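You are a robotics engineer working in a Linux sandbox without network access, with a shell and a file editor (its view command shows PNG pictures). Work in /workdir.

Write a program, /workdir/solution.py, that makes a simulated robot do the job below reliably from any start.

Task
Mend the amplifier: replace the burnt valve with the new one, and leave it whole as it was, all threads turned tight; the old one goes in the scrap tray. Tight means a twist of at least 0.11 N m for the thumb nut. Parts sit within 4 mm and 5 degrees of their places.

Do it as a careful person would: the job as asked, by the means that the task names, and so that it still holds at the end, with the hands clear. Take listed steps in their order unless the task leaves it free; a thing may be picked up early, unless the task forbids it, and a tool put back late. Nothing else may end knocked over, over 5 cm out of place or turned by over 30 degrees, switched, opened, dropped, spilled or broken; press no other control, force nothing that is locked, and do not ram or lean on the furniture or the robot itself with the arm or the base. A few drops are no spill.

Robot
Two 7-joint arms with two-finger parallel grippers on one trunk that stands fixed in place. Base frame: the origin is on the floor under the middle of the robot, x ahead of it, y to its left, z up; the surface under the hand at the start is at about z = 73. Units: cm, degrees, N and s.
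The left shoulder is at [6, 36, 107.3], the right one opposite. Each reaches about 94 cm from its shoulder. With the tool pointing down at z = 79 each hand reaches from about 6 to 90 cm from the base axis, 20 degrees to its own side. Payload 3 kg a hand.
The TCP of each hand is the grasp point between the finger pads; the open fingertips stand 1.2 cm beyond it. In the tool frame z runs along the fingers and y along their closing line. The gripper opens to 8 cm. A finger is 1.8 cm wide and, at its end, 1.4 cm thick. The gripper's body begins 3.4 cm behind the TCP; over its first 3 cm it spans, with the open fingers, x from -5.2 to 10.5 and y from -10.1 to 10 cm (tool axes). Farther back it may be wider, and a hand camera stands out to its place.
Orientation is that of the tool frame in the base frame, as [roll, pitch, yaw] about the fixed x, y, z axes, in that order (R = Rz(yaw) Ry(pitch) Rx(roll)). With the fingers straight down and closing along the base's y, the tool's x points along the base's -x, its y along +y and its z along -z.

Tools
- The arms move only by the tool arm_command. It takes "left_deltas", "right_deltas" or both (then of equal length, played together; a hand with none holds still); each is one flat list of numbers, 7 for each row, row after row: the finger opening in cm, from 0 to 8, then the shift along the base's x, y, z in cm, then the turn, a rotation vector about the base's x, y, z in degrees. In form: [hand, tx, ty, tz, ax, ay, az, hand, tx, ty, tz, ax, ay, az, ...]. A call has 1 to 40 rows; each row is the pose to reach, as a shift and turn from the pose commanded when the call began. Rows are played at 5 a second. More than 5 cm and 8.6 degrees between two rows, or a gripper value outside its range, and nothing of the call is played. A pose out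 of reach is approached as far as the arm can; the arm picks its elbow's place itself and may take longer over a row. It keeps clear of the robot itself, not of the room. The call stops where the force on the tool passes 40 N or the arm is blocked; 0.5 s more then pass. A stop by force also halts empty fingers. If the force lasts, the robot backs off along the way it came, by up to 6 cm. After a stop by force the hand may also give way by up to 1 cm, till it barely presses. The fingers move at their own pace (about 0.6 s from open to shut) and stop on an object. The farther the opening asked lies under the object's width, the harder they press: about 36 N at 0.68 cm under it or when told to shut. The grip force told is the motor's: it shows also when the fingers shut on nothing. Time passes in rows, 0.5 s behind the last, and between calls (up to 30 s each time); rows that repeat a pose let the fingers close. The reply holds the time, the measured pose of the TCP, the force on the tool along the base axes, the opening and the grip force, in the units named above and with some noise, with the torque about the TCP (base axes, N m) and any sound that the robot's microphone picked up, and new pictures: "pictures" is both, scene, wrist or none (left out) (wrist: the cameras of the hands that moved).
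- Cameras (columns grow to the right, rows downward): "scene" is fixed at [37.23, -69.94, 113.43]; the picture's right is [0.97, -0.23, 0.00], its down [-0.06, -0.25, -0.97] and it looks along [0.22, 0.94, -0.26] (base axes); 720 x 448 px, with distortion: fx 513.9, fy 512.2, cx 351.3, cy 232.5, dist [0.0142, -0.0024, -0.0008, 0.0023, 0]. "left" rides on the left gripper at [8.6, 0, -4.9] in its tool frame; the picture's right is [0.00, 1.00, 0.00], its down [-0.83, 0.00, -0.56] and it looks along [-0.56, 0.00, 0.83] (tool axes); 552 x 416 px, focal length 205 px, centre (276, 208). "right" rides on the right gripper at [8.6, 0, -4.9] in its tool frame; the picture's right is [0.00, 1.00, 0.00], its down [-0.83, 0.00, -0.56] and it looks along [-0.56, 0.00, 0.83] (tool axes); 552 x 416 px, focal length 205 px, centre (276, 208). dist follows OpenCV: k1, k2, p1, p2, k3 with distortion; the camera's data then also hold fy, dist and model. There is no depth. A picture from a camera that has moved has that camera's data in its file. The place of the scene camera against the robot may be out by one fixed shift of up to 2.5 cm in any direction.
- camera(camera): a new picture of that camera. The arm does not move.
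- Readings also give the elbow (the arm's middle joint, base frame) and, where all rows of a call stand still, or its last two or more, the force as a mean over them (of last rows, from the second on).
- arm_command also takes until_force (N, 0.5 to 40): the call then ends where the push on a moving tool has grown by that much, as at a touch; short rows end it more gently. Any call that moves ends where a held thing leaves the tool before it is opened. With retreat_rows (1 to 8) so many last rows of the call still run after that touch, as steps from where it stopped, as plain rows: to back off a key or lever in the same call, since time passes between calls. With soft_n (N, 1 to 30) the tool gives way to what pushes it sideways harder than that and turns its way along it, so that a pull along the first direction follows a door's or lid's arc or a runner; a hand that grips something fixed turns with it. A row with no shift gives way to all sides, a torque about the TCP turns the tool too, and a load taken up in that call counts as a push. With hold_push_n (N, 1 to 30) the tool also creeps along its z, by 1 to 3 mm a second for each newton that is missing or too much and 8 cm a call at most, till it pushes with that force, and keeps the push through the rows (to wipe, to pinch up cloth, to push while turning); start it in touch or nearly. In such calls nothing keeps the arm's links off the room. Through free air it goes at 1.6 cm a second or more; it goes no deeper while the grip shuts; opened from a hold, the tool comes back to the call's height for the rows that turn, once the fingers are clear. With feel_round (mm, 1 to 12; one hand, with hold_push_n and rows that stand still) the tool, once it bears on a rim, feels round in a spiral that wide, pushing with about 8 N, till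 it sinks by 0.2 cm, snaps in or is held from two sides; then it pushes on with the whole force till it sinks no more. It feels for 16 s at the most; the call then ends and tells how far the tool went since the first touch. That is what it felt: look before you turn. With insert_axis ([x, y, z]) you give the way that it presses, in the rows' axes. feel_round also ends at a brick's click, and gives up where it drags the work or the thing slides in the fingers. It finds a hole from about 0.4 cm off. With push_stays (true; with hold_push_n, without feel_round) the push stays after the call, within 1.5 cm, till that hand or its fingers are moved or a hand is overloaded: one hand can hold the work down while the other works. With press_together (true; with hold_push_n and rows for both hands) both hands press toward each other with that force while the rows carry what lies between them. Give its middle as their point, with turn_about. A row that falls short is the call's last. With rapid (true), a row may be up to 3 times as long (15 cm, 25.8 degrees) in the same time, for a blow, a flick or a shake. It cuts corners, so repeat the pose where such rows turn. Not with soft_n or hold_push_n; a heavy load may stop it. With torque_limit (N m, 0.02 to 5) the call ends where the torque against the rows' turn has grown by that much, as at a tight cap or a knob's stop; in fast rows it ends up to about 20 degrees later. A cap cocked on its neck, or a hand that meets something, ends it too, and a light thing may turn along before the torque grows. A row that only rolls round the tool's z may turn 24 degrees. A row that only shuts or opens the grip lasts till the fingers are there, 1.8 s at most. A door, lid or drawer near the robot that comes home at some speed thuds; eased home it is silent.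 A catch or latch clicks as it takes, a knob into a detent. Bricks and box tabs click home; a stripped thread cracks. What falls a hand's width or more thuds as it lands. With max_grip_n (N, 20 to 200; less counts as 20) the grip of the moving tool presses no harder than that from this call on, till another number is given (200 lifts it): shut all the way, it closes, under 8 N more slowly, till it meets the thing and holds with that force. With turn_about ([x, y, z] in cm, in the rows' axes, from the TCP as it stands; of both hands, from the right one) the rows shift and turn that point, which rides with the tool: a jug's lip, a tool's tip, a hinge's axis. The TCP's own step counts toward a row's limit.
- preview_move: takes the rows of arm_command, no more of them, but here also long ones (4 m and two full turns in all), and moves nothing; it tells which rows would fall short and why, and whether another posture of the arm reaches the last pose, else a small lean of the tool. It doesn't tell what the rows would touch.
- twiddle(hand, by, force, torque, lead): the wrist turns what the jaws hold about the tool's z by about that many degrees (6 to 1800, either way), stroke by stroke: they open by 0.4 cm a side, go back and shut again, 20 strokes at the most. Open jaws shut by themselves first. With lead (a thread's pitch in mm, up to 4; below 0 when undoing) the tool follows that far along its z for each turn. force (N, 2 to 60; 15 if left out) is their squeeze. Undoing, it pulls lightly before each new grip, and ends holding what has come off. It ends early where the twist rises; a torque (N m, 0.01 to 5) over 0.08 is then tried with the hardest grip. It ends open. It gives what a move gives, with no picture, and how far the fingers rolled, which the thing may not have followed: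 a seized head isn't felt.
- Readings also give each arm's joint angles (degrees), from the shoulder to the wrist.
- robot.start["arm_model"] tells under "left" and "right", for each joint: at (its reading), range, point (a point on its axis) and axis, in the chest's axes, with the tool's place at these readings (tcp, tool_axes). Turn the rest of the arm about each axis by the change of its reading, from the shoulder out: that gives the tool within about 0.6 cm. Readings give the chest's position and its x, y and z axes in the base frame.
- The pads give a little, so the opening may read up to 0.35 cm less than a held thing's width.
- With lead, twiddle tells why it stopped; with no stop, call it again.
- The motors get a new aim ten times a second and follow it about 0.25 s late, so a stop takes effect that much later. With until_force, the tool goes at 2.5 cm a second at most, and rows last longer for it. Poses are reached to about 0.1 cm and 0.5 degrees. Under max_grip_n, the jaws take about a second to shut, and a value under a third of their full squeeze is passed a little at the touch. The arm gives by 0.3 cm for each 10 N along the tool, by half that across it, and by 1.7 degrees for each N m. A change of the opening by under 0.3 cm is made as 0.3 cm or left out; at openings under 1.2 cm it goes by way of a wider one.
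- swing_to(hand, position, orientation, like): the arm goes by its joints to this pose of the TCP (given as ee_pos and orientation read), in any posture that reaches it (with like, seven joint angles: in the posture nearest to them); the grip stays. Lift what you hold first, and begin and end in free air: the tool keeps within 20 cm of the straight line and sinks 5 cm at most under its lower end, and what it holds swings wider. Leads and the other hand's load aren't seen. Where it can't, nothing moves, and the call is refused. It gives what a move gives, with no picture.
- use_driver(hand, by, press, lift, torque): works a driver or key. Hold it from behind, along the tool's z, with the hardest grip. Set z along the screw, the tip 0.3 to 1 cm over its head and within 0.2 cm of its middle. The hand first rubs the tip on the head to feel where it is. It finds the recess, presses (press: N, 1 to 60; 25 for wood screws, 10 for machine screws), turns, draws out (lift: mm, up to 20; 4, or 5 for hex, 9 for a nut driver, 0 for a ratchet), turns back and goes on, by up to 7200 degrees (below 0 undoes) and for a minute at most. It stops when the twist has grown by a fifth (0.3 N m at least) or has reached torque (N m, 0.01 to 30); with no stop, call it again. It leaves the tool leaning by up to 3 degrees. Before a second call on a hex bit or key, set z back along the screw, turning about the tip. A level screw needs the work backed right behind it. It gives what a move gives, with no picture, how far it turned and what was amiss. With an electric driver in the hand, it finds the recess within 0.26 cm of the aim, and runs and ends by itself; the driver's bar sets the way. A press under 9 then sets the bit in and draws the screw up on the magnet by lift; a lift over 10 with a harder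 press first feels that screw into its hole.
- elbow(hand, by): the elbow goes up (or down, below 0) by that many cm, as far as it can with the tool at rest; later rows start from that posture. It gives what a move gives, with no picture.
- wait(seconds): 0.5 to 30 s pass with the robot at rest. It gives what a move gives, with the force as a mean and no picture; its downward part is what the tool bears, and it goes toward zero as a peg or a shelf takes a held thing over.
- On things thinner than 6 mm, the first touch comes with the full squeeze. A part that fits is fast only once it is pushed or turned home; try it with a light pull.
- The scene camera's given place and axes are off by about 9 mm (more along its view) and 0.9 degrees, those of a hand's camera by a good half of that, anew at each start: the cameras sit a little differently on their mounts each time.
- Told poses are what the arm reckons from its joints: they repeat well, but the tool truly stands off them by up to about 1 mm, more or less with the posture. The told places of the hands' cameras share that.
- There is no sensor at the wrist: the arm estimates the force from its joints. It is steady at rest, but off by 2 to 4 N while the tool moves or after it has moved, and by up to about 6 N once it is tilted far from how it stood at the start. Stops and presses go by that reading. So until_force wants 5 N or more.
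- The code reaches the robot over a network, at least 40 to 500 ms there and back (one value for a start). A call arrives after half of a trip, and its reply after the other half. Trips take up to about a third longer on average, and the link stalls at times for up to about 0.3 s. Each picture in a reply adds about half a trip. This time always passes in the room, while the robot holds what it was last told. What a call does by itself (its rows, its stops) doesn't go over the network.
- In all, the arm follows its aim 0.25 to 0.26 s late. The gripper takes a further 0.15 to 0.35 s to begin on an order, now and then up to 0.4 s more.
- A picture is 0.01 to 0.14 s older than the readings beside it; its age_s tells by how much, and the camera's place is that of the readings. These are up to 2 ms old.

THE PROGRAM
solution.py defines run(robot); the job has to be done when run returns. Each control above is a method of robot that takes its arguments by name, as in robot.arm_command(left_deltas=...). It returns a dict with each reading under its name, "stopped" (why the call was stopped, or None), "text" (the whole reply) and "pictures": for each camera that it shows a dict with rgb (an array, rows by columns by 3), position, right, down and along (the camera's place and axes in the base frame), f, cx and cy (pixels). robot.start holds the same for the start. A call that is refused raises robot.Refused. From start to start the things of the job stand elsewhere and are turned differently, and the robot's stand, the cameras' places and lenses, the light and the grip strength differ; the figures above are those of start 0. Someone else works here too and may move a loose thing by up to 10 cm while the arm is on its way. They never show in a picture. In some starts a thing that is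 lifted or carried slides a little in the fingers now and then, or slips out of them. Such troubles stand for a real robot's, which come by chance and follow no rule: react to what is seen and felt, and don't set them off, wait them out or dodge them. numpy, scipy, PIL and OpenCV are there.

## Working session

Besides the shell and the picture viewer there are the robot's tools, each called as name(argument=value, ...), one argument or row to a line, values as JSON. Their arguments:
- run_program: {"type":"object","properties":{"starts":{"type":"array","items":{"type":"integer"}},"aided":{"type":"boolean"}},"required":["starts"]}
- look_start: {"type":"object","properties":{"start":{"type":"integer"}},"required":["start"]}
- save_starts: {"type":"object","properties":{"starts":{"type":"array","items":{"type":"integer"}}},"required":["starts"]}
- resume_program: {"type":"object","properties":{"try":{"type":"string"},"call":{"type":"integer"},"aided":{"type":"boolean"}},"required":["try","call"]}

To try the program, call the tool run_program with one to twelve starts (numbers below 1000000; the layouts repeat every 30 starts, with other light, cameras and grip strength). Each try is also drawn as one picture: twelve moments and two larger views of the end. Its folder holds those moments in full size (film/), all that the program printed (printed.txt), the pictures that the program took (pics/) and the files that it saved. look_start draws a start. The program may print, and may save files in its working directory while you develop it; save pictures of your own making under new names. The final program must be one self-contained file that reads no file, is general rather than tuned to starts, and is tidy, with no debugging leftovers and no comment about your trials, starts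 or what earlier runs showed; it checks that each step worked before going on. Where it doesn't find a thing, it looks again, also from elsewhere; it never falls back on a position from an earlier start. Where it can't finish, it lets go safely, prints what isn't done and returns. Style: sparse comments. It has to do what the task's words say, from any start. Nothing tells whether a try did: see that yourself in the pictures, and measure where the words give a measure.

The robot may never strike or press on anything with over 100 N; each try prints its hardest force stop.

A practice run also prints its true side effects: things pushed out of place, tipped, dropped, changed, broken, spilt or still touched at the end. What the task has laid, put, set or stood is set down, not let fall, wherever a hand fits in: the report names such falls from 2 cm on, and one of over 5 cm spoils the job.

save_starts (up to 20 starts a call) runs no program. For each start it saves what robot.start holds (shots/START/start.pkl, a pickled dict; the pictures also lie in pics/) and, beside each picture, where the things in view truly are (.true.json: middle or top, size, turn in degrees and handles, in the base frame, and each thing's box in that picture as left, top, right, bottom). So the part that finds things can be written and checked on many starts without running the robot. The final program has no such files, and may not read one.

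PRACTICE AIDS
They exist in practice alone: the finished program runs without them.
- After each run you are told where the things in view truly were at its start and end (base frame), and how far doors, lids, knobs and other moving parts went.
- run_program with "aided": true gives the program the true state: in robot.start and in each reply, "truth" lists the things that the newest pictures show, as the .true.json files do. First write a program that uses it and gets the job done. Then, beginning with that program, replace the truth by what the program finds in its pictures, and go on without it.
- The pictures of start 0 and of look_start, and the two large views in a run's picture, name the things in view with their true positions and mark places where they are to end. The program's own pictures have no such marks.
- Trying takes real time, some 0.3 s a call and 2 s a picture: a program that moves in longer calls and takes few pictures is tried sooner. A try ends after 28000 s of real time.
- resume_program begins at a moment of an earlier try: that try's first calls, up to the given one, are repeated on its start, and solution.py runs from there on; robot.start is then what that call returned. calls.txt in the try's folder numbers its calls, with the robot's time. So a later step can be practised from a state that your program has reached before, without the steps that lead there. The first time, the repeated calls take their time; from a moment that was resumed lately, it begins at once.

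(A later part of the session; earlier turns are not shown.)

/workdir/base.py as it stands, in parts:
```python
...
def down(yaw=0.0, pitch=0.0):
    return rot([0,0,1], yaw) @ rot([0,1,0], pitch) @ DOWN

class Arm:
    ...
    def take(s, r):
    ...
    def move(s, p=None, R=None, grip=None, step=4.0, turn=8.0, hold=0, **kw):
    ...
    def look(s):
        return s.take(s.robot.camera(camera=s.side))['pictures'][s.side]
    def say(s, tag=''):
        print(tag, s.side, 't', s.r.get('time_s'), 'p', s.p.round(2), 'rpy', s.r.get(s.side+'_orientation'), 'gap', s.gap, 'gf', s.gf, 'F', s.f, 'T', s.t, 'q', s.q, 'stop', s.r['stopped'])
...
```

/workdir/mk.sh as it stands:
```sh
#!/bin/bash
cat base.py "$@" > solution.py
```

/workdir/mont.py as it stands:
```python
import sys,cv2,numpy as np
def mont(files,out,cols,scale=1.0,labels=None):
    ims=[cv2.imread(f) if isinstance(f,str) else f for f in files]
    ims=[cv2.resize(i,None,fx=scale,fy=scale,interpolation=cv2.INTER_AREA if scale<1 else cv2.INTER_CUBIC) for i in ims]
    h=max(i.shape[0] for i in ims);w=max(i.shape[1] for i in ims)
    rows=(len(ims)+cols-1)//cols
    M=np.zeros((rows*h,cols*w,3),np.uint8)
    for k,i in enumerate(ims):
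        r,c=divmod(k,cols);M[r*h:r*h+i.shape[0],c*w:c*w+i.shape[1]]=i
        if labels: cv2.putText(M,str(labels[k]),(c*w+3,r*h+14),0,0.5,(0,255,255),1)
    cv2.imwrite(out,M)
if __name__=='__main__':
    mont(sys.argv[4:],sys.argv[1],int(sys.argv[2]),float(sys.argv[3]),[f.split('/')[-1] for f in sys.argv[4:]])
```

run_program(
  starts=[0],
  aided=true,
)

```text
start 0: the program ran to its end; ended at 180 s after 19 calls; force stops 0; side effects: va nut2 is still touched; picture: runs/005_start0/film.png
truly, at the start (base frame, cm): valve cage middle [58.6, 9.0, 85.5], turned -90.0 degrees; valve middle [58.6, 10.2, 83.3], turned -90.0 degrees; valve middle [45.6, -5.2, 74.5], turned 46.0 degrees; thumb nut middle [55.8, 17.8, 89.5], turned -90.0 degrees; thumb nut middle [61.4, 17.8, 89.5], turned -90.0 degrees; thumb nut middle [55.8, 0.2, 89.5], turned -90.0 degrees; thumb nut middle [61.4, 0.2, 89.5], turned -90.0 degrees; burnt valve middle [58.6, 4.4, 83.3], turned -90.0 degrees; scrap top [68.3, -14.0, 73.4], turned -90.0 degrees; scrap tray middle [68.3, -14.0, 74.6], turned -90.0 degrees; valve holder middle [55.3, -12.5, 73.9], turned -90.0 degrees; tailpiece middle [71.3, -28.0, 73.7], turned -93.0 degrees; covered pickup middle [56.8, -27.3, 74.2], turned -94.0 degrees; valve amp middle [61.1, 9.0, 81.4], turned -90.0 degrees; guitar bridge middle [70.8, -34.5, 73.6], turned -86.0 degrees; open-coil pickup middle [56.8, -34.5, 74.2], turned -87.0 degrees
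truly, at the end (base frame, cm): valve cage middle [58.6, 9.0, 85.5], turned -90.0 degrees; valve middle [58.6, 10.2, 83.3], turned -90.0 degrees; valve middle [45.6, -5.2, 74.5], turned 46.0 degrees; thumb nut middle [55.8, 17.8, 89.5], turned -90.0 degrees; thumb nut middle [61.4, 17.8, 89.5], turned -90.0 degrees; thumb nut middle [55.7, 0.3, 93.6], turned -28.0 degrees; thumb nut middle [61.3, 0.2, 89.5], turned -90.0 degrees; burnt valve middle [58.5, 4.4, 83.3], turned -90.0 degrees; scrap top [68.3, -14.0, 73.4], turned -90.0 degrees; valve amp middle [61.1, 9.0, 81.4], turned -90.0 degrees; valve holder middle [55.3, -12.5, 73.9], turned -90.0 degrees; scrap tray middle [68.3, -14.0, 74.6], turned -90.0 degrees; covered pickup middle [56.8, -27.3, 74.2], turned -94.0 degrees; tailpiece middle [71.3, -28.0, 73.7], turned -93.0 degrees; open-coil pickup middle [56.8, -34.5, 74.2], turned -87.0 degrees; leaflet middle [90.7, 19.7, 86.3], turned -82.0 degrees
 51.9, -201.1] stop it has come off its thread and is still held
time_s: 179.0
left_ee_pos: [40.01, 44.94, 114.97]
left_orientation: [180.0, 0.0, -179.9]
left_wrist_force: [1.1, -0.8, -0.7]
left_ft_torque: [0.38, 0.24, -0.07]
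left_finger_gap: 8.0
left_gripper_force: 0.1
left_joint angles: [-0.4, -38.7, -11.4, 142.2, -7.3, 76.1, -7.6]
left_elbow: [-7.51, 37.52, 137.0]
right_ee_pos: [55.71, 0.25, 91.39]
right_orientation: [179.4, 0.2, 80.0]
right_wrist_force: [1.1, 2.3, -1.2]
right_ft_torque: [-0.25, 0.01, -0.38]
right_finger_gap: 1.86
right_gripper_force: 18.2
right_joint angles: [-11.6, 34.6, 52.3, 110.8, -35.6, 51.9, -201.1]
right_elbow: [28.99, -34.01, 130.4]
chest position: [0.01, 0.02, 107.3]
chest axes: [[1.0, 0.0, 0.0], [0.0, 1.0, 0.0], [0.0, 0.0, 1.0]]
fingers rolled: -360.0
strokes: 3
stopped: it has come off its thread and is still held
['stopped', 'text', 'time_s', 'left_ee_pos', 'left_orientation', 'left_wrist_force', 'left_ft_torque', 'left_finger_gap', 'left_gripper_force', 'left_joint angles', 'left_elbow', 'right_ee_pos', 'right_orientation', 'right_wrist_force', 'right_ft_torque', 'right_finger_gap', 'right_gripper_force', 'right_joint angles', 'right_elbow', 'chest position', 'chest axes', 'fingers rolled', 'strokes', 'truth', 'pictures']
[{'name': 'thumb nut', 'centre': [55.8, 17.8, 89.5], 'size': [2.0, 1.9, 1.3], 'yaw': -90.0, 'tilt': 0, 'foot_top_z': [88.9, 90.2]}, {'name': 'thumb nut', 'centre': [61.4, 17.8, 89.5], 'size': [2.0, 1.9, 1.3], 'yaw': -90.0, 'tilt': 0, 'foot_top_z': [88.9, 90.2]}, {'name': 'thumb nut', 'centre': [55.7, 0.3, 90.5], 'size': [2.0, 1.9, 1.3], 'yaw': -28.0, 'tilt': 1, 'foot_top_z': [89.9, 91.2]}, {'name': 'thumb nut', 'centre': [61.3, 0.2, 89.5], 'size': [2.0, 1.9, 1.3], 'yaw': -90.0, 'tilt': 0, 'foot_top_z': [88.9, 90.2]}]
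 right t 180.0 p [55.71  0.25 94.45] rpy [179.4, 0.2, 80.0] gap 1.84 gf 35.4 F [ 0.8  1.3 -0.2] T [-0.08  0.05 -0.23] q [-13.5, 31.9, 54.9, 110.2, -32.8, 54.6, -202.7] stop None
[{'name': 'thumb nut', 'centre': [55.8, 17.8, 89.5], 'size': [2.0, 1.9, 1.3], 'yaw': -90.0, 'tilt': 0, 'foot_top_z': [88.9, 90.2]}, {'name': 'thumb nut', 'centre': [61.4, 17.8, 89.5], 'size': [2.0, 1.9, 1.3], 'yaw': -90.0, 'tilt': 0, 'foot_top_z': [88.9, 90.2]}, {'name': 'thumb nut', 'centre': [55.7, 0.3, 93.6], 'size': [2.0, 1.9, 1.3], 'yaw': -28.0, 'tilt': 1, 'foot_top_z': [92.9, 94.3]}, {'name': 'thumb nut', 'centre': [61.3, 0.2, 89.5], 'size': [2.0, 1.9, 1.3], 'yaw': -90.0, 'tilt': 0, 'foot_top_z': [88.9, 90.2]}]
```

```bash
cd /workdir; D=runs/005_start0; grep -E "^ right|rolled|strokes|stopped" $D/printed.txt | cut -c1-260; grep -o "'centre': \[55.[78], 0.[23], [0-9.]*\], 'size': [^}]*" $D/printed.txt; cat $D/calls.txt; ls $D/pics | grep png | tr '\n' ' '; P=$D/pics; python3 mont.py v/m.png 3 1.2 $(ls $P/*_right.png | tail -n +2)
```

```text
 right t 4.8 p [74.05  3.93 97.07] rpy [179.6, 25.0, 179.7] gap 8.0 gf 0.0 F [-0.4 -0.1  0. ] T [ 0.1  -0.15 -0.34] q [32.7, 39.4, -1.0, 82.6, -20.0, 38.1, 45.9] stop None
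 right t 10.9 p [55.87  0.2  90.32] rpy [-180.0, -0.3, 180.0] gap 3.5 gf 0.2 F [-0.5  0.5 -1. ] T [-0.06 -0.11 -0.09] q [28.2, 23.9, 8.2, 112.2, -4.5, 44.3, 38.9] stop None
 right t 76.2 p [55.75  0.21 90.54] rpy [179.3, 0.3, 79.6] gap 3.06 gf 0.1 F [-0.3  0.9 -0.2] T [-0.02 -0.16 -0.3 ] q [-11.0, 35.3, 51.5, 110.9, -36.5, 51.1, -200.1] stop None
fingers rolled: -980.0
strokes: 6
['stopped', 'text', 'time_s', 'left_ee_pos', 'left_orientation', 'left_wrist_force', 'left_mean force', 'left_ft_torque', 'left_finger_gap', 'left_gripper_force', 'left_joint angles', 'left_elbow', 'right_ee_pos', 'right_orientation', 'right_wrist_force', 'rig
 right t 148.4 p [55.71  0.19 90.75] rpy [178.9, 0.0, 79.7] gap 2.97 gf 0.1 F [0.4 0.1 0.2] T [-0.04  0.07 -0.29] q [-11.2, 34.9, 51.6, 111.3, -36.4, 50.7, -200.2] stop None
fingers rolled: -900.0
strokes: 6
['stopped', 'text', 'time_s', 'left_ee_pos', 'left_orientation', 'left_wrist_force', 'left_mean force', 'left_ft_torque', 'left_finger_gap', 'left_gripper_force', 'left_joint angles', 'left_elbow', 'right_ee_pos', 'right_orientation', 'right_wrist_force', 'rig
 right t 179.0 p [55.71  0.25 91.39] rpy [179.4, 0.2, 80.0] gap 1.86 gf 18.2 F [ 1.1  2.3 -1.2] T [-0.25  0.01 -0.38] q [-11.6, 34.6, 52.3, 110.8, -35.6, 51.9, -201.1] stop it has come off its thread and is still held
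fingers rolled: -360.0
strokes: 3
stopped: it has come off its thread and is still held
['stopped', 'text', 'time_s', 'left_ee_pos', 'left_orientation', 'left_wrist_force', 'left_ft_torque', 'left_finger_gap', 'left_gripper_force', 'left_joint angles', 'left_elbow', 'right_ee_pos', 'right_orientation', 'right_wrist_force', 'right_ft_torque', 'rig
 right t 180.0 p [55.71  0.25 94.45] rpy [179.4, 0.2, 80.0] gap 1.84 gf 35.4 F [ 0.8  1.3 -0.2] T [-0.08  0.05 -0.23] q [-13.5, 31.9, 54.9, 110.2, -32.8, 54.6, -202.7] stop None
'centre': [55.8, 0.2, 89.8], 'size': [2.0, 1.9, 1.3], 'yaw': 151.0, 'tilt': 0, 'foot_top_z': [89.1, 90.4]
'centre': [55.7, 0.2, 90.0], 'size': [2.0, 1.9, 1.3], 'yaw': -29.0, 'tilt': 0, 'foot_top_z': [89.3, 90.6]
'centre': [55.7, 0.3, 90.5], 'size': [2.0, 1.9, 1.3], 'yaw': -28.0, 'tilt': 1, 'foot_top_z': [89.9, 91.2]
'centre': [55.7, 0.3, 93.6], 'size': [2.0, 1.9, 1.3], 'yaw': -28.0, 'tilt': 1, 'foot_top_z': [92.9, 94.3]
1 2.0 s arm_command
2 3.7 s arm_command
3 3.8 s camera
4 4.8 s arm_command
5 4.8 s camera
6 6.5 s arm_command
7 8.2 s arm_command
8 9.3 s arm_command
9 9.4 s camera
10 10.9 s arm_command
11 11.1 s camera
12 76.2 s twiddle
13 76.2 s camera
14 148.4 s twiddle
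15 148.4 s camera
16 179.0 s twiddle
17 179.0 s camera
18 180.0 s arm_command
19 180.0 s camera
000_left.png 000_right.png 000_scene.png 003_right.png 005_right.png 010_right.png 012_right.png 015_right.png 018_right.png 021_right.png 023_right.png 
```

View /workdir/v/m.png

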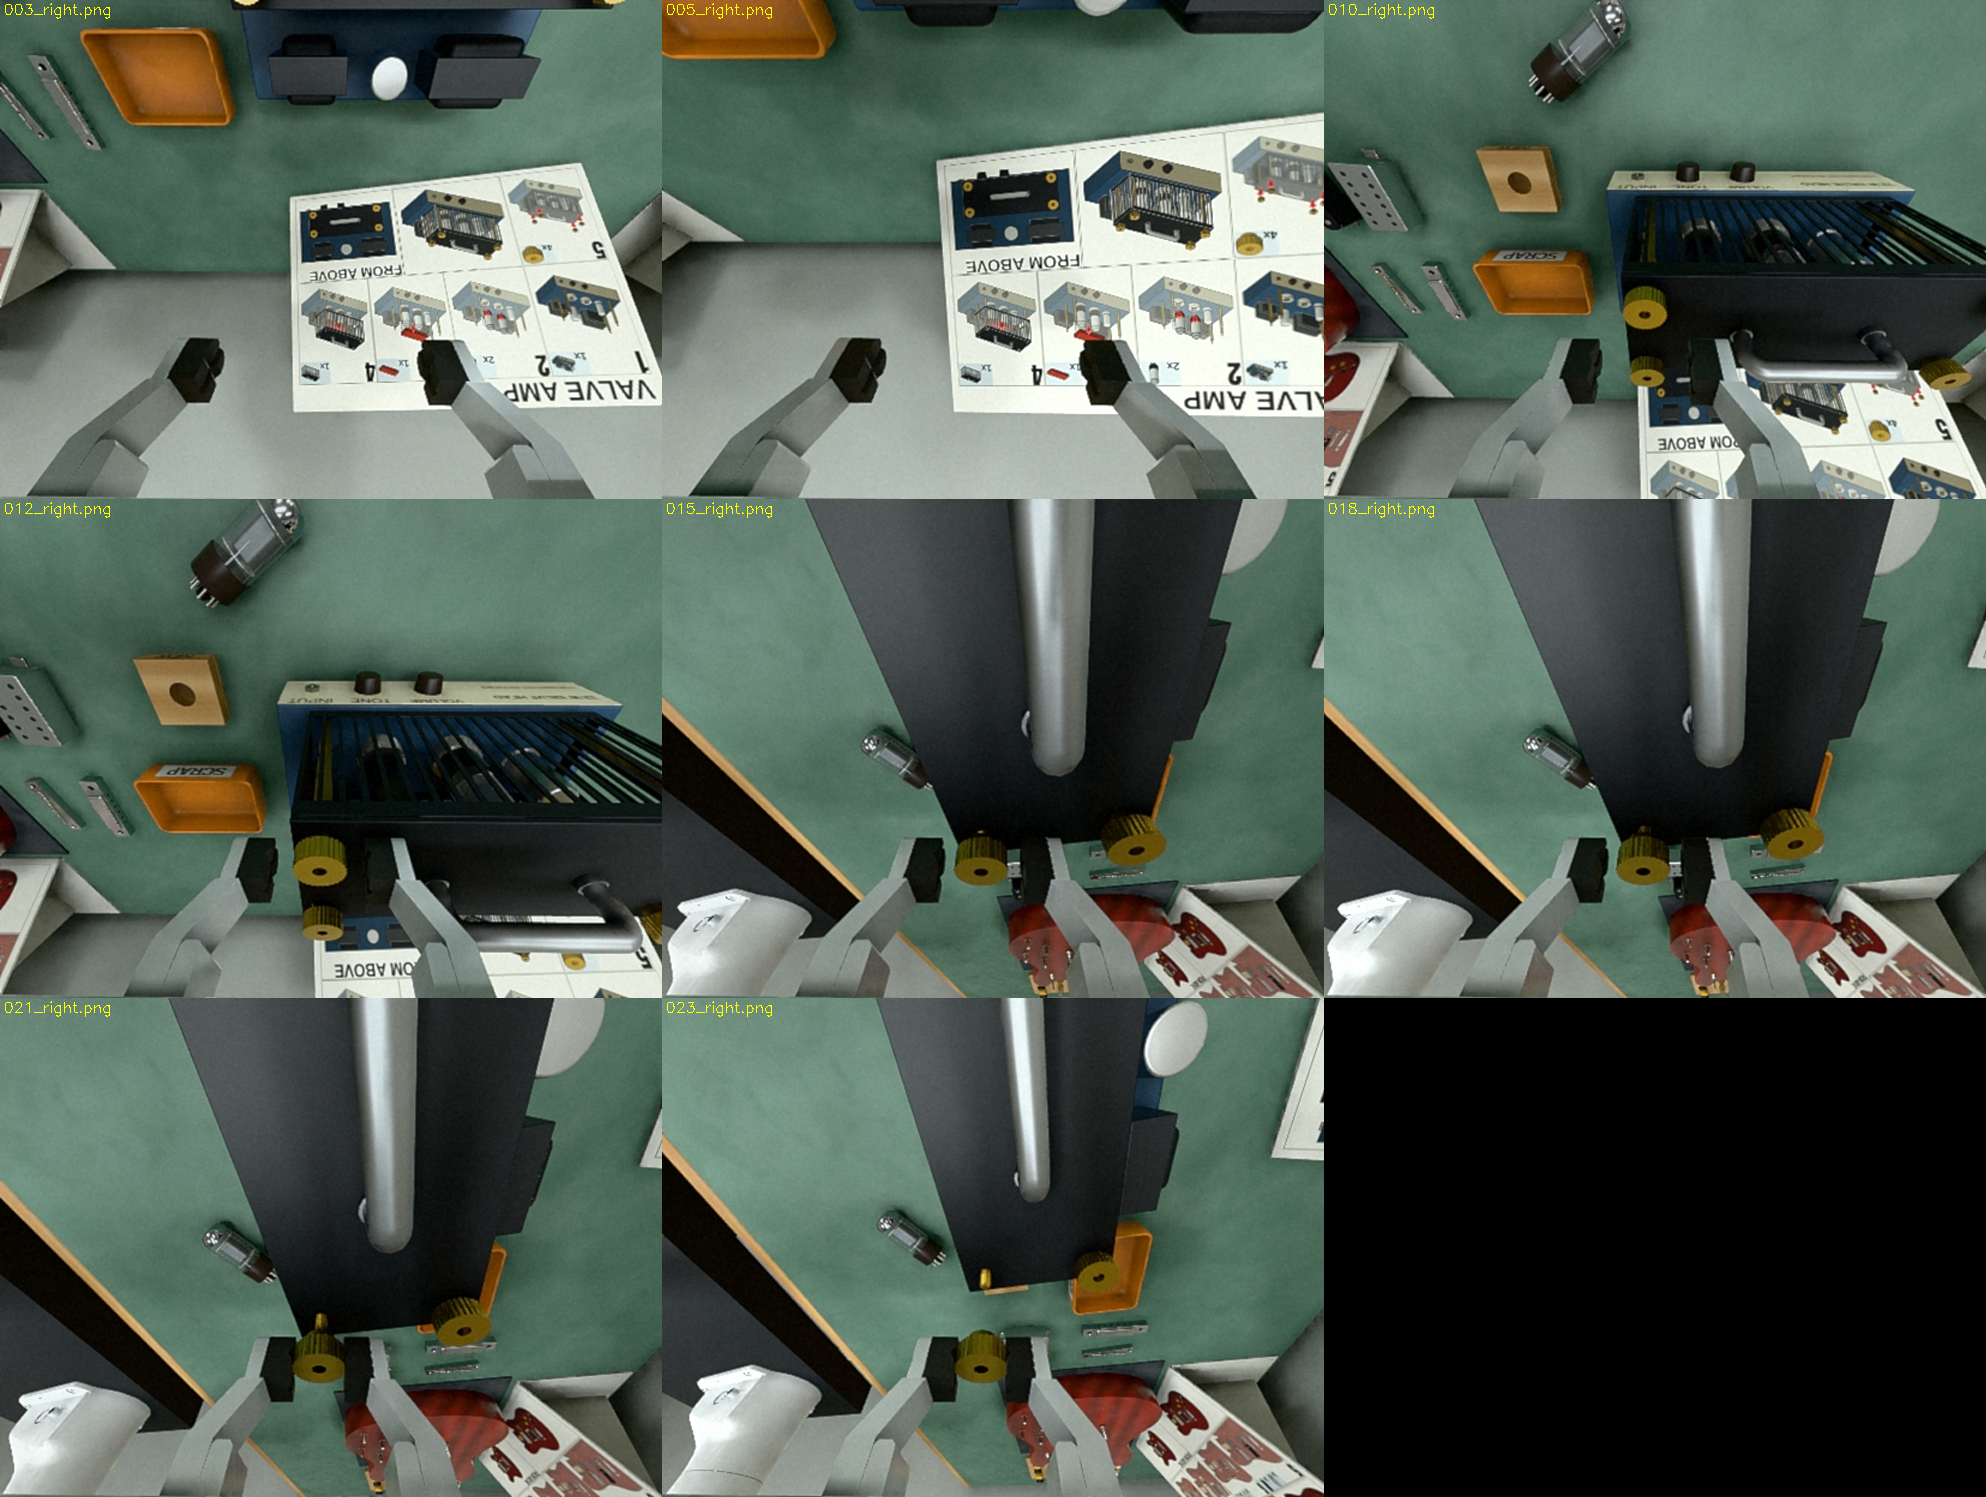

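```bash
cd /workdir; cat > e3.py <<'E'
import time
def truth(r, name):
    return [t for t in r.get('truth',[]) if t['name']==name]
def brief(r,name):
    print('   ',name,[(t['centre'],t['yaw'],t['tilt']) for t in truth(r,name)])
def run(robot):
    R = Arm(robot,'right'); L = Arm(robot,'left')
    L.move([40,50,115])
    for k,(x,y) in enumerate([(55.8,0.2),(61.4,0.2),(55.8,17.8),(61.4,17.8)]):
        R.move([x,y,98], down(0), grip=3.2)
        R.move([x,y,93], down(0), hold=2)
        R.move([x,y,90.3], down(0), step=1,hold=2); R.say()
        for i in range(5):
            t=time.time()
            r=R.take(robot.twiddle(hand='right', by=-1800, lead=-0.8, torque=0.4, force=20)); R.say(); print(r['fingers rolled'],r['strokes'],time.time()-t)
            if R.gap<2.2: break
        R.grip=1.2
        R.move(R.p+[0,0,5]); 
        R.move([42,6+4*k,97], down(0))
        R.move([42,6+4*k,76], down(0)); R.look(); brief(R.r,'thumb nut')
        R.move([42,6+4*k,74.2], down(0), step=0.4, until_force=6); R.say()
        R.move(grip=3.2,hold=2); R.move(R.p+[0,0,4]); R.look(); brief(R.r,'thumb nut')
        R.move([42,6+4*k,98], down(0))
    R.move([58.6,9,100], down(0)); R.look()
    R.move([58.6,9,98], down(90), grip=4); R.say(); R.look()
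    R.move([58.6,9,91.4], down(90), step=1,hold=2); R.say(); R.look()
    R.move(grip=0,hold=4); R.say(); R.look()
    R.move([58.6,9,104], down(90), step=1); R.say(); R.look(); brief(R.r,'valve cage')
    robot.camera(camera='scene')
E
./mk.sh e3.py
```

```text
(no output)
```

run_program(
  starts=[0],
  aided=true,
)

```text
start 0: the program ran to its end; ended at 417 s after 295 calls; force stops 0; side effects: none; picture: runs/006_start0/film.png
truly, at the start (base frame, cm): valve cage middle [58.6, 9.0, 85.5], turned -90.0 degrees; valve middle [58.6, 10.2, 83.3], turned -90.0 degrees; valve middle [45.6, -5.2, 74.5], turned 46.0 degrees; thumb nut middle [55.8, 17.8, 89.5], turned -90.0 degrees; thumb nut middle [61.4, 17.8, 89.5], turned -90.0 degrees; thumb nut middle [55.8, 0.2, 89.5], turned -90.0 degrees; thumb nut middle [61.4, 0.2, 89.5], turned -90.0 degrees; burnt valve middle [58.6, 4.4, 83.3], turned -90.0 degrees; scrap top [68.3, -14.0, 73.4], turned -90.0 degrees; scrap tray middle [68.3, -14.0, 74.6], turned -90.0 degrees; valve holder middle [55.3, -12.5, 73.9], turned -90.0 degrees; tailpiece middle [71.3, -28.0, 73.7], turned -93.0 degrees; covered pickup middle [56.8, -27.3, 74.2], turned -94.0 degrees; valve amp middle [61.1, 9.0, 81.4], turned -90.0 degrees; guitar bridge middle [70.8, -34.5, 73.6], turned -86.0 degrees; open-coil pickup middle [56.8, -34.5, 74.2], turned -87.0 degrees
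truly, at the end (base frame, cm): valve damper middle [58.6, 7.3, 87.3], turned -90.0 degrees; valve cage middle [58.6, 9.0, 85.5], turned -90.0 degrees; valve middle [58.6, 10.2, 83.3], turned -90.0 degrees; valve middle [45.6, -5.2, 74.5], turned 46.0 degrees; thumb nut middle [55.8, 17.8, 89.5], turned -90.0 degrees; thumb nut middle [61.4, 17.8, 89.5], turned -90.0 degrees; thumb nut middle [56.2, -16.5, 73.9], turned 80.0 degrees; thumb nut middle [61.3, 0.2, 89.5], turned -90.0 degrees; burnt valve middle [58.6, 4.4, 83.3], turned -90.0 degrees; scrap top [68.3, -14.0, 73.4], turned -90.0 degrees; valve amp middle [61.1, 9.0, 81.4], turned -90.0 degrees; valve holder middle [55.3, -12.5, 73.9], turned -90.0 degrees; scrap tray middle [68.3, -14.0, 74.6], turned -90.0 degrees; saddle box middle [52.1, 55.0, 73.8], turned -94.0 degrees
t t 295.6 p [41.53  5.03 92.96] rpy [177.1, 4.1, 125.8] gap 3.2 gf 0.0 F [-0.7  0.7  0.1] T [-0.01 -0.24 -0.41] q [-24.7, 91.1, 98.9, 122.6, -90.7, 100.4, -208.6] stop None
 right t 298.9 p [41.53  5.03 92.96] rpy [177.1, 4.1, 125.8] gap 0.0 gf 0.1 F [-0.8  0.6  0.3] T [ 0.01 -0.25 -0.4 ] q [-24.7, 91.1, 98.9, 122.6, -90.7, 100.4, -208.6] stop the jaws are shut, and hold nothing
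0.0 0 1.8866856098175049
    thumb nut [([55.8, 17.8, 89.5], -90.0, 0), ([61.4, 17.8, 89.5], -90.0, 0), ([56.2, -16.5, 73.9], 80.0, 52), ([61.3, 0.2, 89.5], -90.0, 0)]
 right t 342.3 p [38.1   8.47 88.61] rpy [177.0, 5.1, 131.3] gap 1.2 gf 0.0 F [-1.2  0.2 -0.4] T [-0.05 -0.2  -0.29] q [-19.5, 85.8, 91.3, 122.2, -90.9, 91.9, -208.7] stop None
    thumb nut [([55.8, 17.8, 89.5], -90.0, 0), ([61.4, 17.8, 89.5], -90.0, 0), ([56.2, -16.5, 73.9], 80.0, 52), ([61.3, 0.2, 89.5], -90.0, 0)]
 right t 347.7 p [38.38  8.34 92.5 ] rpy [176.6, 5.2, 130.8] gap 3.2 gf 0.1 F [-0.7  1.1  0. ] T [-0.15 -0.3  -0.21] q [-19.1, 89.9, 97.9, 121.7, -91.3, 99.6, -208.9] stop None
 right t 350.9 p [38.38  8.33 92.55] rpy [176.7, 5.3, 130.8] gap 0.0 gf 0.4 F [-0.9  1.7  0. ] T [-0.15 -0.3  -0.27] q [-19.0, 89.8, 97.9, 121.7, -91.1, 99.7, -208.8] stop the jaws are shut, and hold nothing
0.0 0 1.6731815338134766
    thumb nut [([55.8, 17.8, 89.5], -90.0, 0), ([61.4, 17.8, 89.5], -90.0, 0), ([56.2, -16.5, 73.9], 80.0, 52), ([61.3, 0.2, 89.5], -90.0, 0)]
 right t 407.1 p [37.95 10.96 87.89] rpy [175.9, 5.5, 132.3] gap 1.2 gf 0.0 F [ 1.6  0.3 -0.4] T [-0.04 -0.03 -0.16] q [-15.2, 80.8, 87.9, 118.9, -89.2, 86.6, -208.7] stop None
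    thumb nut [([55.8, 17.8, 89.5], -90.0, 0), ([61.4, 17.8, 89.5], -90.0, 0), ([56.2, -16.5, 73.9], 80.0, 52), ([61.3, 0.2, 89.5], -90.0, 0)]
 right t 412.3 p [38.1  10.82 89.83] rpy [175.5, 5.3, 131.7] gap 4.0 gf 0.1 F [-1.3  1.2 -0.5] T [-0.1  -0.29 -0.25] q [-15.9, 78.1, 89.2, 119.2, -86.5, 86.0, -208.7] stop None
 right t 413.3 p [38.1  10.82 89.83] rpy [175.5, 5.3, 131.7] gap 4.0 gf 0.0 F [-1.4  1.3 -0.4] T [-0.08 -0.29 -0.26] q [-15.9, 78.1, 89.2, 119.2, -86.5, 86.0, -208.7] stop None
 right t 415.5 p [38.1  10.82 89.83] rpy [175.5, 5.3, 131.7] gap 0.0 gf 28.0 F [-1.5  1.3 -0.6] T [-0.09 -0.3  -0.25] q [-15.9, 78.1, 89.2, 119.2, -86.5, 86.0, -208.7] stop None
 right t 416.4 p [38.1  10.82 89.83] rpy [175.5, 5.3, 131.7] gap 0.0 gf 28.1 F [-1.4  1.2 -0.4] T [-0.08 -0.31 -0.23] q [-15.9, 78.1, 89.2, 119.2, -86.5, 86.0, -208.7] stop None
    valve cage [([58.6, 9.0, 85.5], -90.0, 0)]
```

```bash
cd /workdir; D=runs/006_start0; head -24 $D/printed.txt | cut -c1-260; head -30 $D/calls.txt | tr '\n' ';'
```

```text
 right t 7.0 p [55.79  0.23 90.31] rpy [-179.9, -0.1, -179.8] gap 3.2 gf 0.1 F [1.  0.  0.8] T [-0.12  0.02 -0.25] q [27.2, 23.9, 9.3, 112.4, -5.4, 44.2, 39.5] stop None
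 right t 72.4 p [55.77  0.23 90.48] rpy [179.8, 0.6, 80.2] gap 3.06 gf 0.0 F [2.  0.5 0.5] T [-0.06  0.06 -0.27] q [-11.3, 36.2, 52.1, 110.2, -36.9, 52.3, -200.6] stop None
-980.0 6 105.11426496505737
 right t 144.8 p [55.71  0.19 90.68] rpy [179.5, 0.2, 80.2] gap 2.97 gf 0.1 F [0.1 1.  0.8] T [-0.21 -0.15 -0.15] q [-11.4, 35.4, 51.9, 110.8, -36.4, 51.4, -200.8] stop None
-900.0 6 97.98561811447144
 right t 175.3 p [55.71  0.2  91.26] rpy [179.3, -0.1, 80.2] gap 1.86 gf 18.6 F [ 0.8 -0.2 -0.3] T [-0.02 -0.09 -0.34] q [-12.0, 34.7, 52.5, 111.2, -36.0, 51.3, -201.1] stop it has come off its thread and is still held
-360.0 3 48.217814207077026
    thumb nut [([55.8, 17.8, 89.5], -90.0, 0), ([61.4, 17.8, 89.5], -90.0, 0), ([51.3, 2.0, 95.8], 4.0, 1), ([61.3, 0.2, 89.5], -90.0, 0)]
 right t 255.6 p [48.24  0.85 87.93] rpy [178.5, 1.8, 116.4] gap 1.84 gf 36.3 F [0.  0.3 0.1] T [-0.14 -0.19 -0.42] q [-31.7, 90.5, 92.0, 119.3, -91.6, 92.9, -208.9] stop None
    thumb nut [([55.8, 17.8, 89.5], -90.0, 0), ([61.4, 17.8, 89.5], -90.0, 0), ([56.2, -16.5, 73.9], 80.0, 52), ([61.3, 0.2, 89.5], -90.0, 0)]
 right t 261.0 p [48.29  0.74 91.87] rpy [178.6, 2.1, 115.9] gap 3.24 gf 0.1 F [-0.3  1.3  0.4] T [-0.13 -0.19 -0.27] q [-31.1, 90.8, 97.1, 118.6, -89.5, 97.8, -208.6] stop None
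 right t 264.6 p [48.29  0.74 91.87] rpy [178.6, 2.1, 115.9] gap 0.0 gf 20.5 F [-0.3  1.3  0.4] T [-0.12 -0.2  -0.26] q [-31.1, 90.8, 97.1, 118.6, -89.5, 97.9, -208.6] stop the jaws are shut, and hold nothing
0.0 0 1.9726295471191406
    thumb nut [([55.8, 17.8, 89.5], -90.0, 0), ([61.4, 17.8, 89.5], -90.0, 0), ([56.2, -16.5, 73.9], 80.0, 52), ([61.3, 0.2, 89.5], -90.0, 0)]
 right t 290.2 p [41.5   5.03 88.97] rpy [177.4, 3.8, 125.4] gap 1.2 gf 0.1 F [ 0.1  0.1 -0.5] T [ 0.07 -0.08 -0.25] q [-24.8, 98.4, 96.7, 123.4, -97.5, 102.3, -208.5] stop None
    thumb nut [([55.8, 17.8, 89.5], -90.0, 0), ([61.4, 17.8, 89.5], -90.0, 0), ([56.2, -16.5, 73.9], 80.0, 52), ([61.3, 0.2, 89.5], -90.0, 0)]
 right t 295.6 p [41.53  5.03 92.96] rpy [177.1, 4.1, 125.8] gap 3.2 gf 0.0 F [-0.7  0.7  0.1] T [-0.01 -0.24 -0.41] q [-24.7, 91.1, 98.9, 122.6, -90.7, 100.4, -208.6] stop None
 right t 298.9 p [41.53  5.03 92.96] rpy [177.1, 4.1, 125.8] gap 0.0 gf 0.1 F [-0.8  0.6  0.3] T [ 0.01 -0.25 -0.4 ] q [-24.7, 91.1, 98.9, 122.6, -90.7, 100.4, -208.6] stop the jaws are shut, and hold nothing
0.0 0 1.8866856098175049
    thumb nut [([55.8, 17.8, 89.5], -90.0, 0), ([61.4, 17.8, 89.5], -90.0, 0), ([56.2, -16.5, 73.9], 80.0, 52), ([61.3, 0.2, 89.5], -90.0, 0)]
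 right t 342.3 p [38.1   8.47 88.61] rpy [177.0, 5.1, 131.3] gap 1.2 gf 0.0 F [-1.2  0.2 -0.4] T [-0.05 -0.2  -0.29] q [-19.5, 85.8, 91.3, 122.2, -90.9, 91.9, -208.7] stop None
    thumb nut [([55.8, 17.8, 89.5], -90.0, 0), ([61.4, 17.8, 89.5], -90.0, 0), ([56.2, -16.5, 73.9], 80.0, 52), ([61.3, 0.2, 89.5], -90.0, 0)]
 right t 347.7 p [38.38  8.34 92.5 ] rpy [176.6, 5.2, 130.8] gap 3.2 gf 0.1 F [-0.7  1.1  0. ] T [-0.15 -0.3  -0.21] q [-19.1, 89.9, 97.9, 121.7, -91.3, 99.6, -208.9] stop None
 right t 350.9 p [38.38  8.33 92.55] rpy [176.7, 5.3, 130.8] gap 0.0 gf 0.4 F [-0.9  1.7  0. ] T [-0.15 -0.3  -0.27] q [-19.0, 89.8, 97.9, 121.7, -91.1, 99.7, -208.8] stop the jaws are shut, and hold nothing
1 2.2 s arm_command;2 4.1 s arm_command;3 5.4 s arm_command;4 7.0 s arm_command;5 72.4 s twiddle;6 144.8 s twiddle;7 175.3 s twiddle;8 176.2 s arm_command;9 178.0 s arm_command;10 178.7 s arm_command;11 178.8 s camera;12 179.6 s arm_command;13 180.7 s arm_command;14 181.4 s arm_command;15 182.4 s arm_command;16 183.2 s arm_command;17 184.2 s arm_command;18 184.9 s arm_command;19 185.9 s arm_command;20 186.6 s arm_command;21 187.6 s arm_command;22 188.3 s arm_command;23 189.3 s arm_command;24 190.3 s arm_command;25 191.2 s arm_command;26 192.2 s arm_command;27 193.1 s arm_command;28 194.1 s arm_command;29 195.0 s arm_command;30 195.8 s arm_command;
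```

View /workdir/runs/006_start0/film.png

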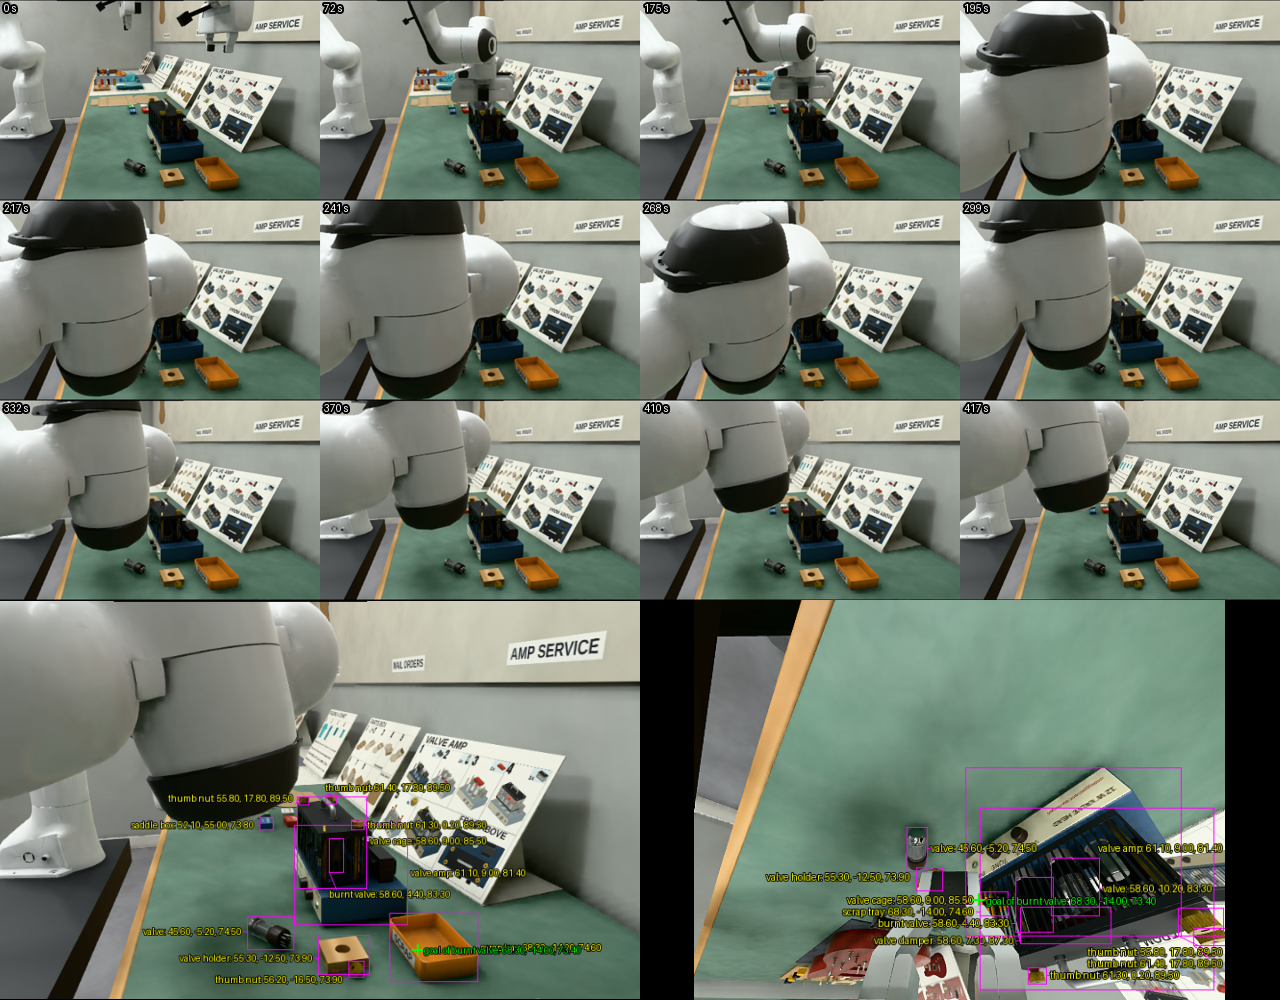

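```bash
cd /workdir; cat > base.py <<'E'
import numpy as np, cv2, time
from scipy.spatial.transform import Rotation as Rot

def rot(axis, deg):
    return Rot.from_rotvec(np.radians(deg) * np.asarray(axis, float) / np.linalg.norm(axis)).as_matrix()
DOWN = np.diag([-1.0, 1.0, -1.0])
Z=np.array([0,0,1.0])
def down(yaw=0.0, pitch=0.0):
    return rot([0,0,1], yaw) @ rot([0,1,0], pitch) @ DOWN

class Arm:
    def __init__(s, robot, side):
        s.robot, s.side = robot, side
        s.take(robot.start)
        s.grip = 8.0 if s.gap > 7.8 else (0 if s.gf>5 else s.gap)
    def take(s, r):
        s.r = r
        k = s.side
        if k+'_ee_pos' in r:
            s.p = np.array(r[k+'_ee_pos'], float)
            s.R = Rot.from_euler('xyz', r[k+'_orientation'], degrees=True).as_matrix()
            s.gap = r[k+'_finger_gap']; s.f = np.array(r[k+'_wrist_force']); s.t=np.array(r[k+'_ft_torque'])
            s.q = r[k+'_joint angles']; s.gf = r[k+'_gripper_force']
        return r
    def rows(s, p, R, grip, step, turn):
        d = np.asarray(p, float) - s.p
        rel = s.R.T @ R
        q = Rot.from_matrix(rel).as_quat()
        roll = np.degrees(2*np.arctan2(q[2], q[3]))
        sg = 1 if s.side=='right' else -1
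        sh = np.array([6,-36*sg])
        az = lambda v: np.degrees(np.arctan2(v[1]-sh[1], v[0]-sh[0]))
        q7 = s.q[6] + sg*(az(p)-az(s.p))
        roll = min((roll+360*k for k in (-2,-1,0,1,2)), key=lambda r: abs(q7+sg*r+45))
        swing = Rot.from_matrix(rel @ rot(Z,-roll)).as_rotvec()
        sw = np.degrees(np.linalg.norm(swing))
        pure = np.linalg.norm(d)<0.02 and sw<0.02
        n = max(1, int(np.ceil(max(np.linalg.norm(d)/step, np.hypot(sw,roll)/turn))))
        out=[]
        for i in range(1,n+1):
            Ri = s.R @ Rot.from_rotvec(swing*i/n).as_matrix() @ rot(Z, roll*i/n)
            out.append([grip, *(d*i/n), *np.degrees(Rot.from_matrix(Ri@s.R.T).as_rotvec())])
        return out
    def play(s, rows, **kw):
        kw.setdefault('pictures','none')
        return s.take(s.robot.arm_command(**{s.side+'_deltas': [float(x) for r in rows for x in r]}, **kw))
    def move(s, p=None, R=None, grip=None, step=4.0, turn=8.0, hold=0, **kw):
        p = s.p if p is None else np.asarray(p,float); R = s.R if R is None else R
        if grip is not None: s.grip = grip
        for _ in range(4):
            rows = s.rows(p, R, s.grip, step, turn)
            if len(rows)+hold <= 40:
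                return s.play(rows+[rows[-1]]*hold, **kw)
            r = s.play(rows[:35], **kw)
            if r['stopped']: return r
        raise RuntimeError('stuck')
    def look(s):
        return s.take(s.robot.camera(camera=s.side))['pictures'][s.side]
    def say(s, tag=''):
        print(tag, s.side[0], 't', s.r.get('time_s'), 'p', s.p.round(2), 'rpy', s.r.get(s.side+'_orientation'), 'gap', s.gap, 'gf', s.gf, 'F', s.f, 'T', s.t, 'q', [round(x) for x in s.q], s.r['stopped'] or '')
    def roll_rows(s, grip, a0, a1, z0, z1):
        n=int(np.ceil(abs(a1-a0)/23.5)); ax=-s.R[:,2]
        return [[grip, *(ax*(z0+(z1-z0)*i/n)), *(ax*(a0+(a1-a0)*i/n))] for i in range(1,n+1)]
def truth(r, name):
    return [t for t in r.get('truth',[]) if t['name']==name]
def brief(r,name):
    print('   ',name,[(t['centre'],t['yaw'],t['tilt']) for t in truth(r,name)])
E
cat > e3.py <<'E'
def run(robot):
    R = Arm(robot,'right'); L = Arm(robot,'left')
    c=np.array(truth(robot.start,'valve cage')[0]['centre'])
    L.move([40,55,115])
    for k,(x,y) in enumerate([(-2.8,-8.8)]):
        x+=c[0]; y+=c[1]
        R.move([x,y,98], down(-50), grip=3.0)
        R.move([x,y,92], down(-50), hold=1)
        R.move([x,y,90.3], down(-50), step=1,hold=1); R.say()
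        t=time.time()
        S=270; dz=0.08*S/360
        for i in range(9):
            rows=[[1.3,0,0,0,0,0,0]]+R.roll_rows(1.3,0,S,0,dz)
            rows+=[rows[-1]]
            R.play(rows); R.say('  turned')
            if i==8: break
            rows=[[2.8,0,0,0,0,0,0]]+R.roll_rows(2.8,0,-S,0,0)
            rows+=[rows[-1]]
            R.play(rows); R.say('  back')
            if i in (0,6,7): R.look(); brief(R.r,'thumb nut')
        print('real',time.time()-t)
        R.grip=1.3
        R.move(R.p+[0,0,2],step=0.3,until_force=8); R.say(); R.look(); brief(R.r,'thumb nut')
E
./mk.sh e3.py
```

```text
(no output)
```

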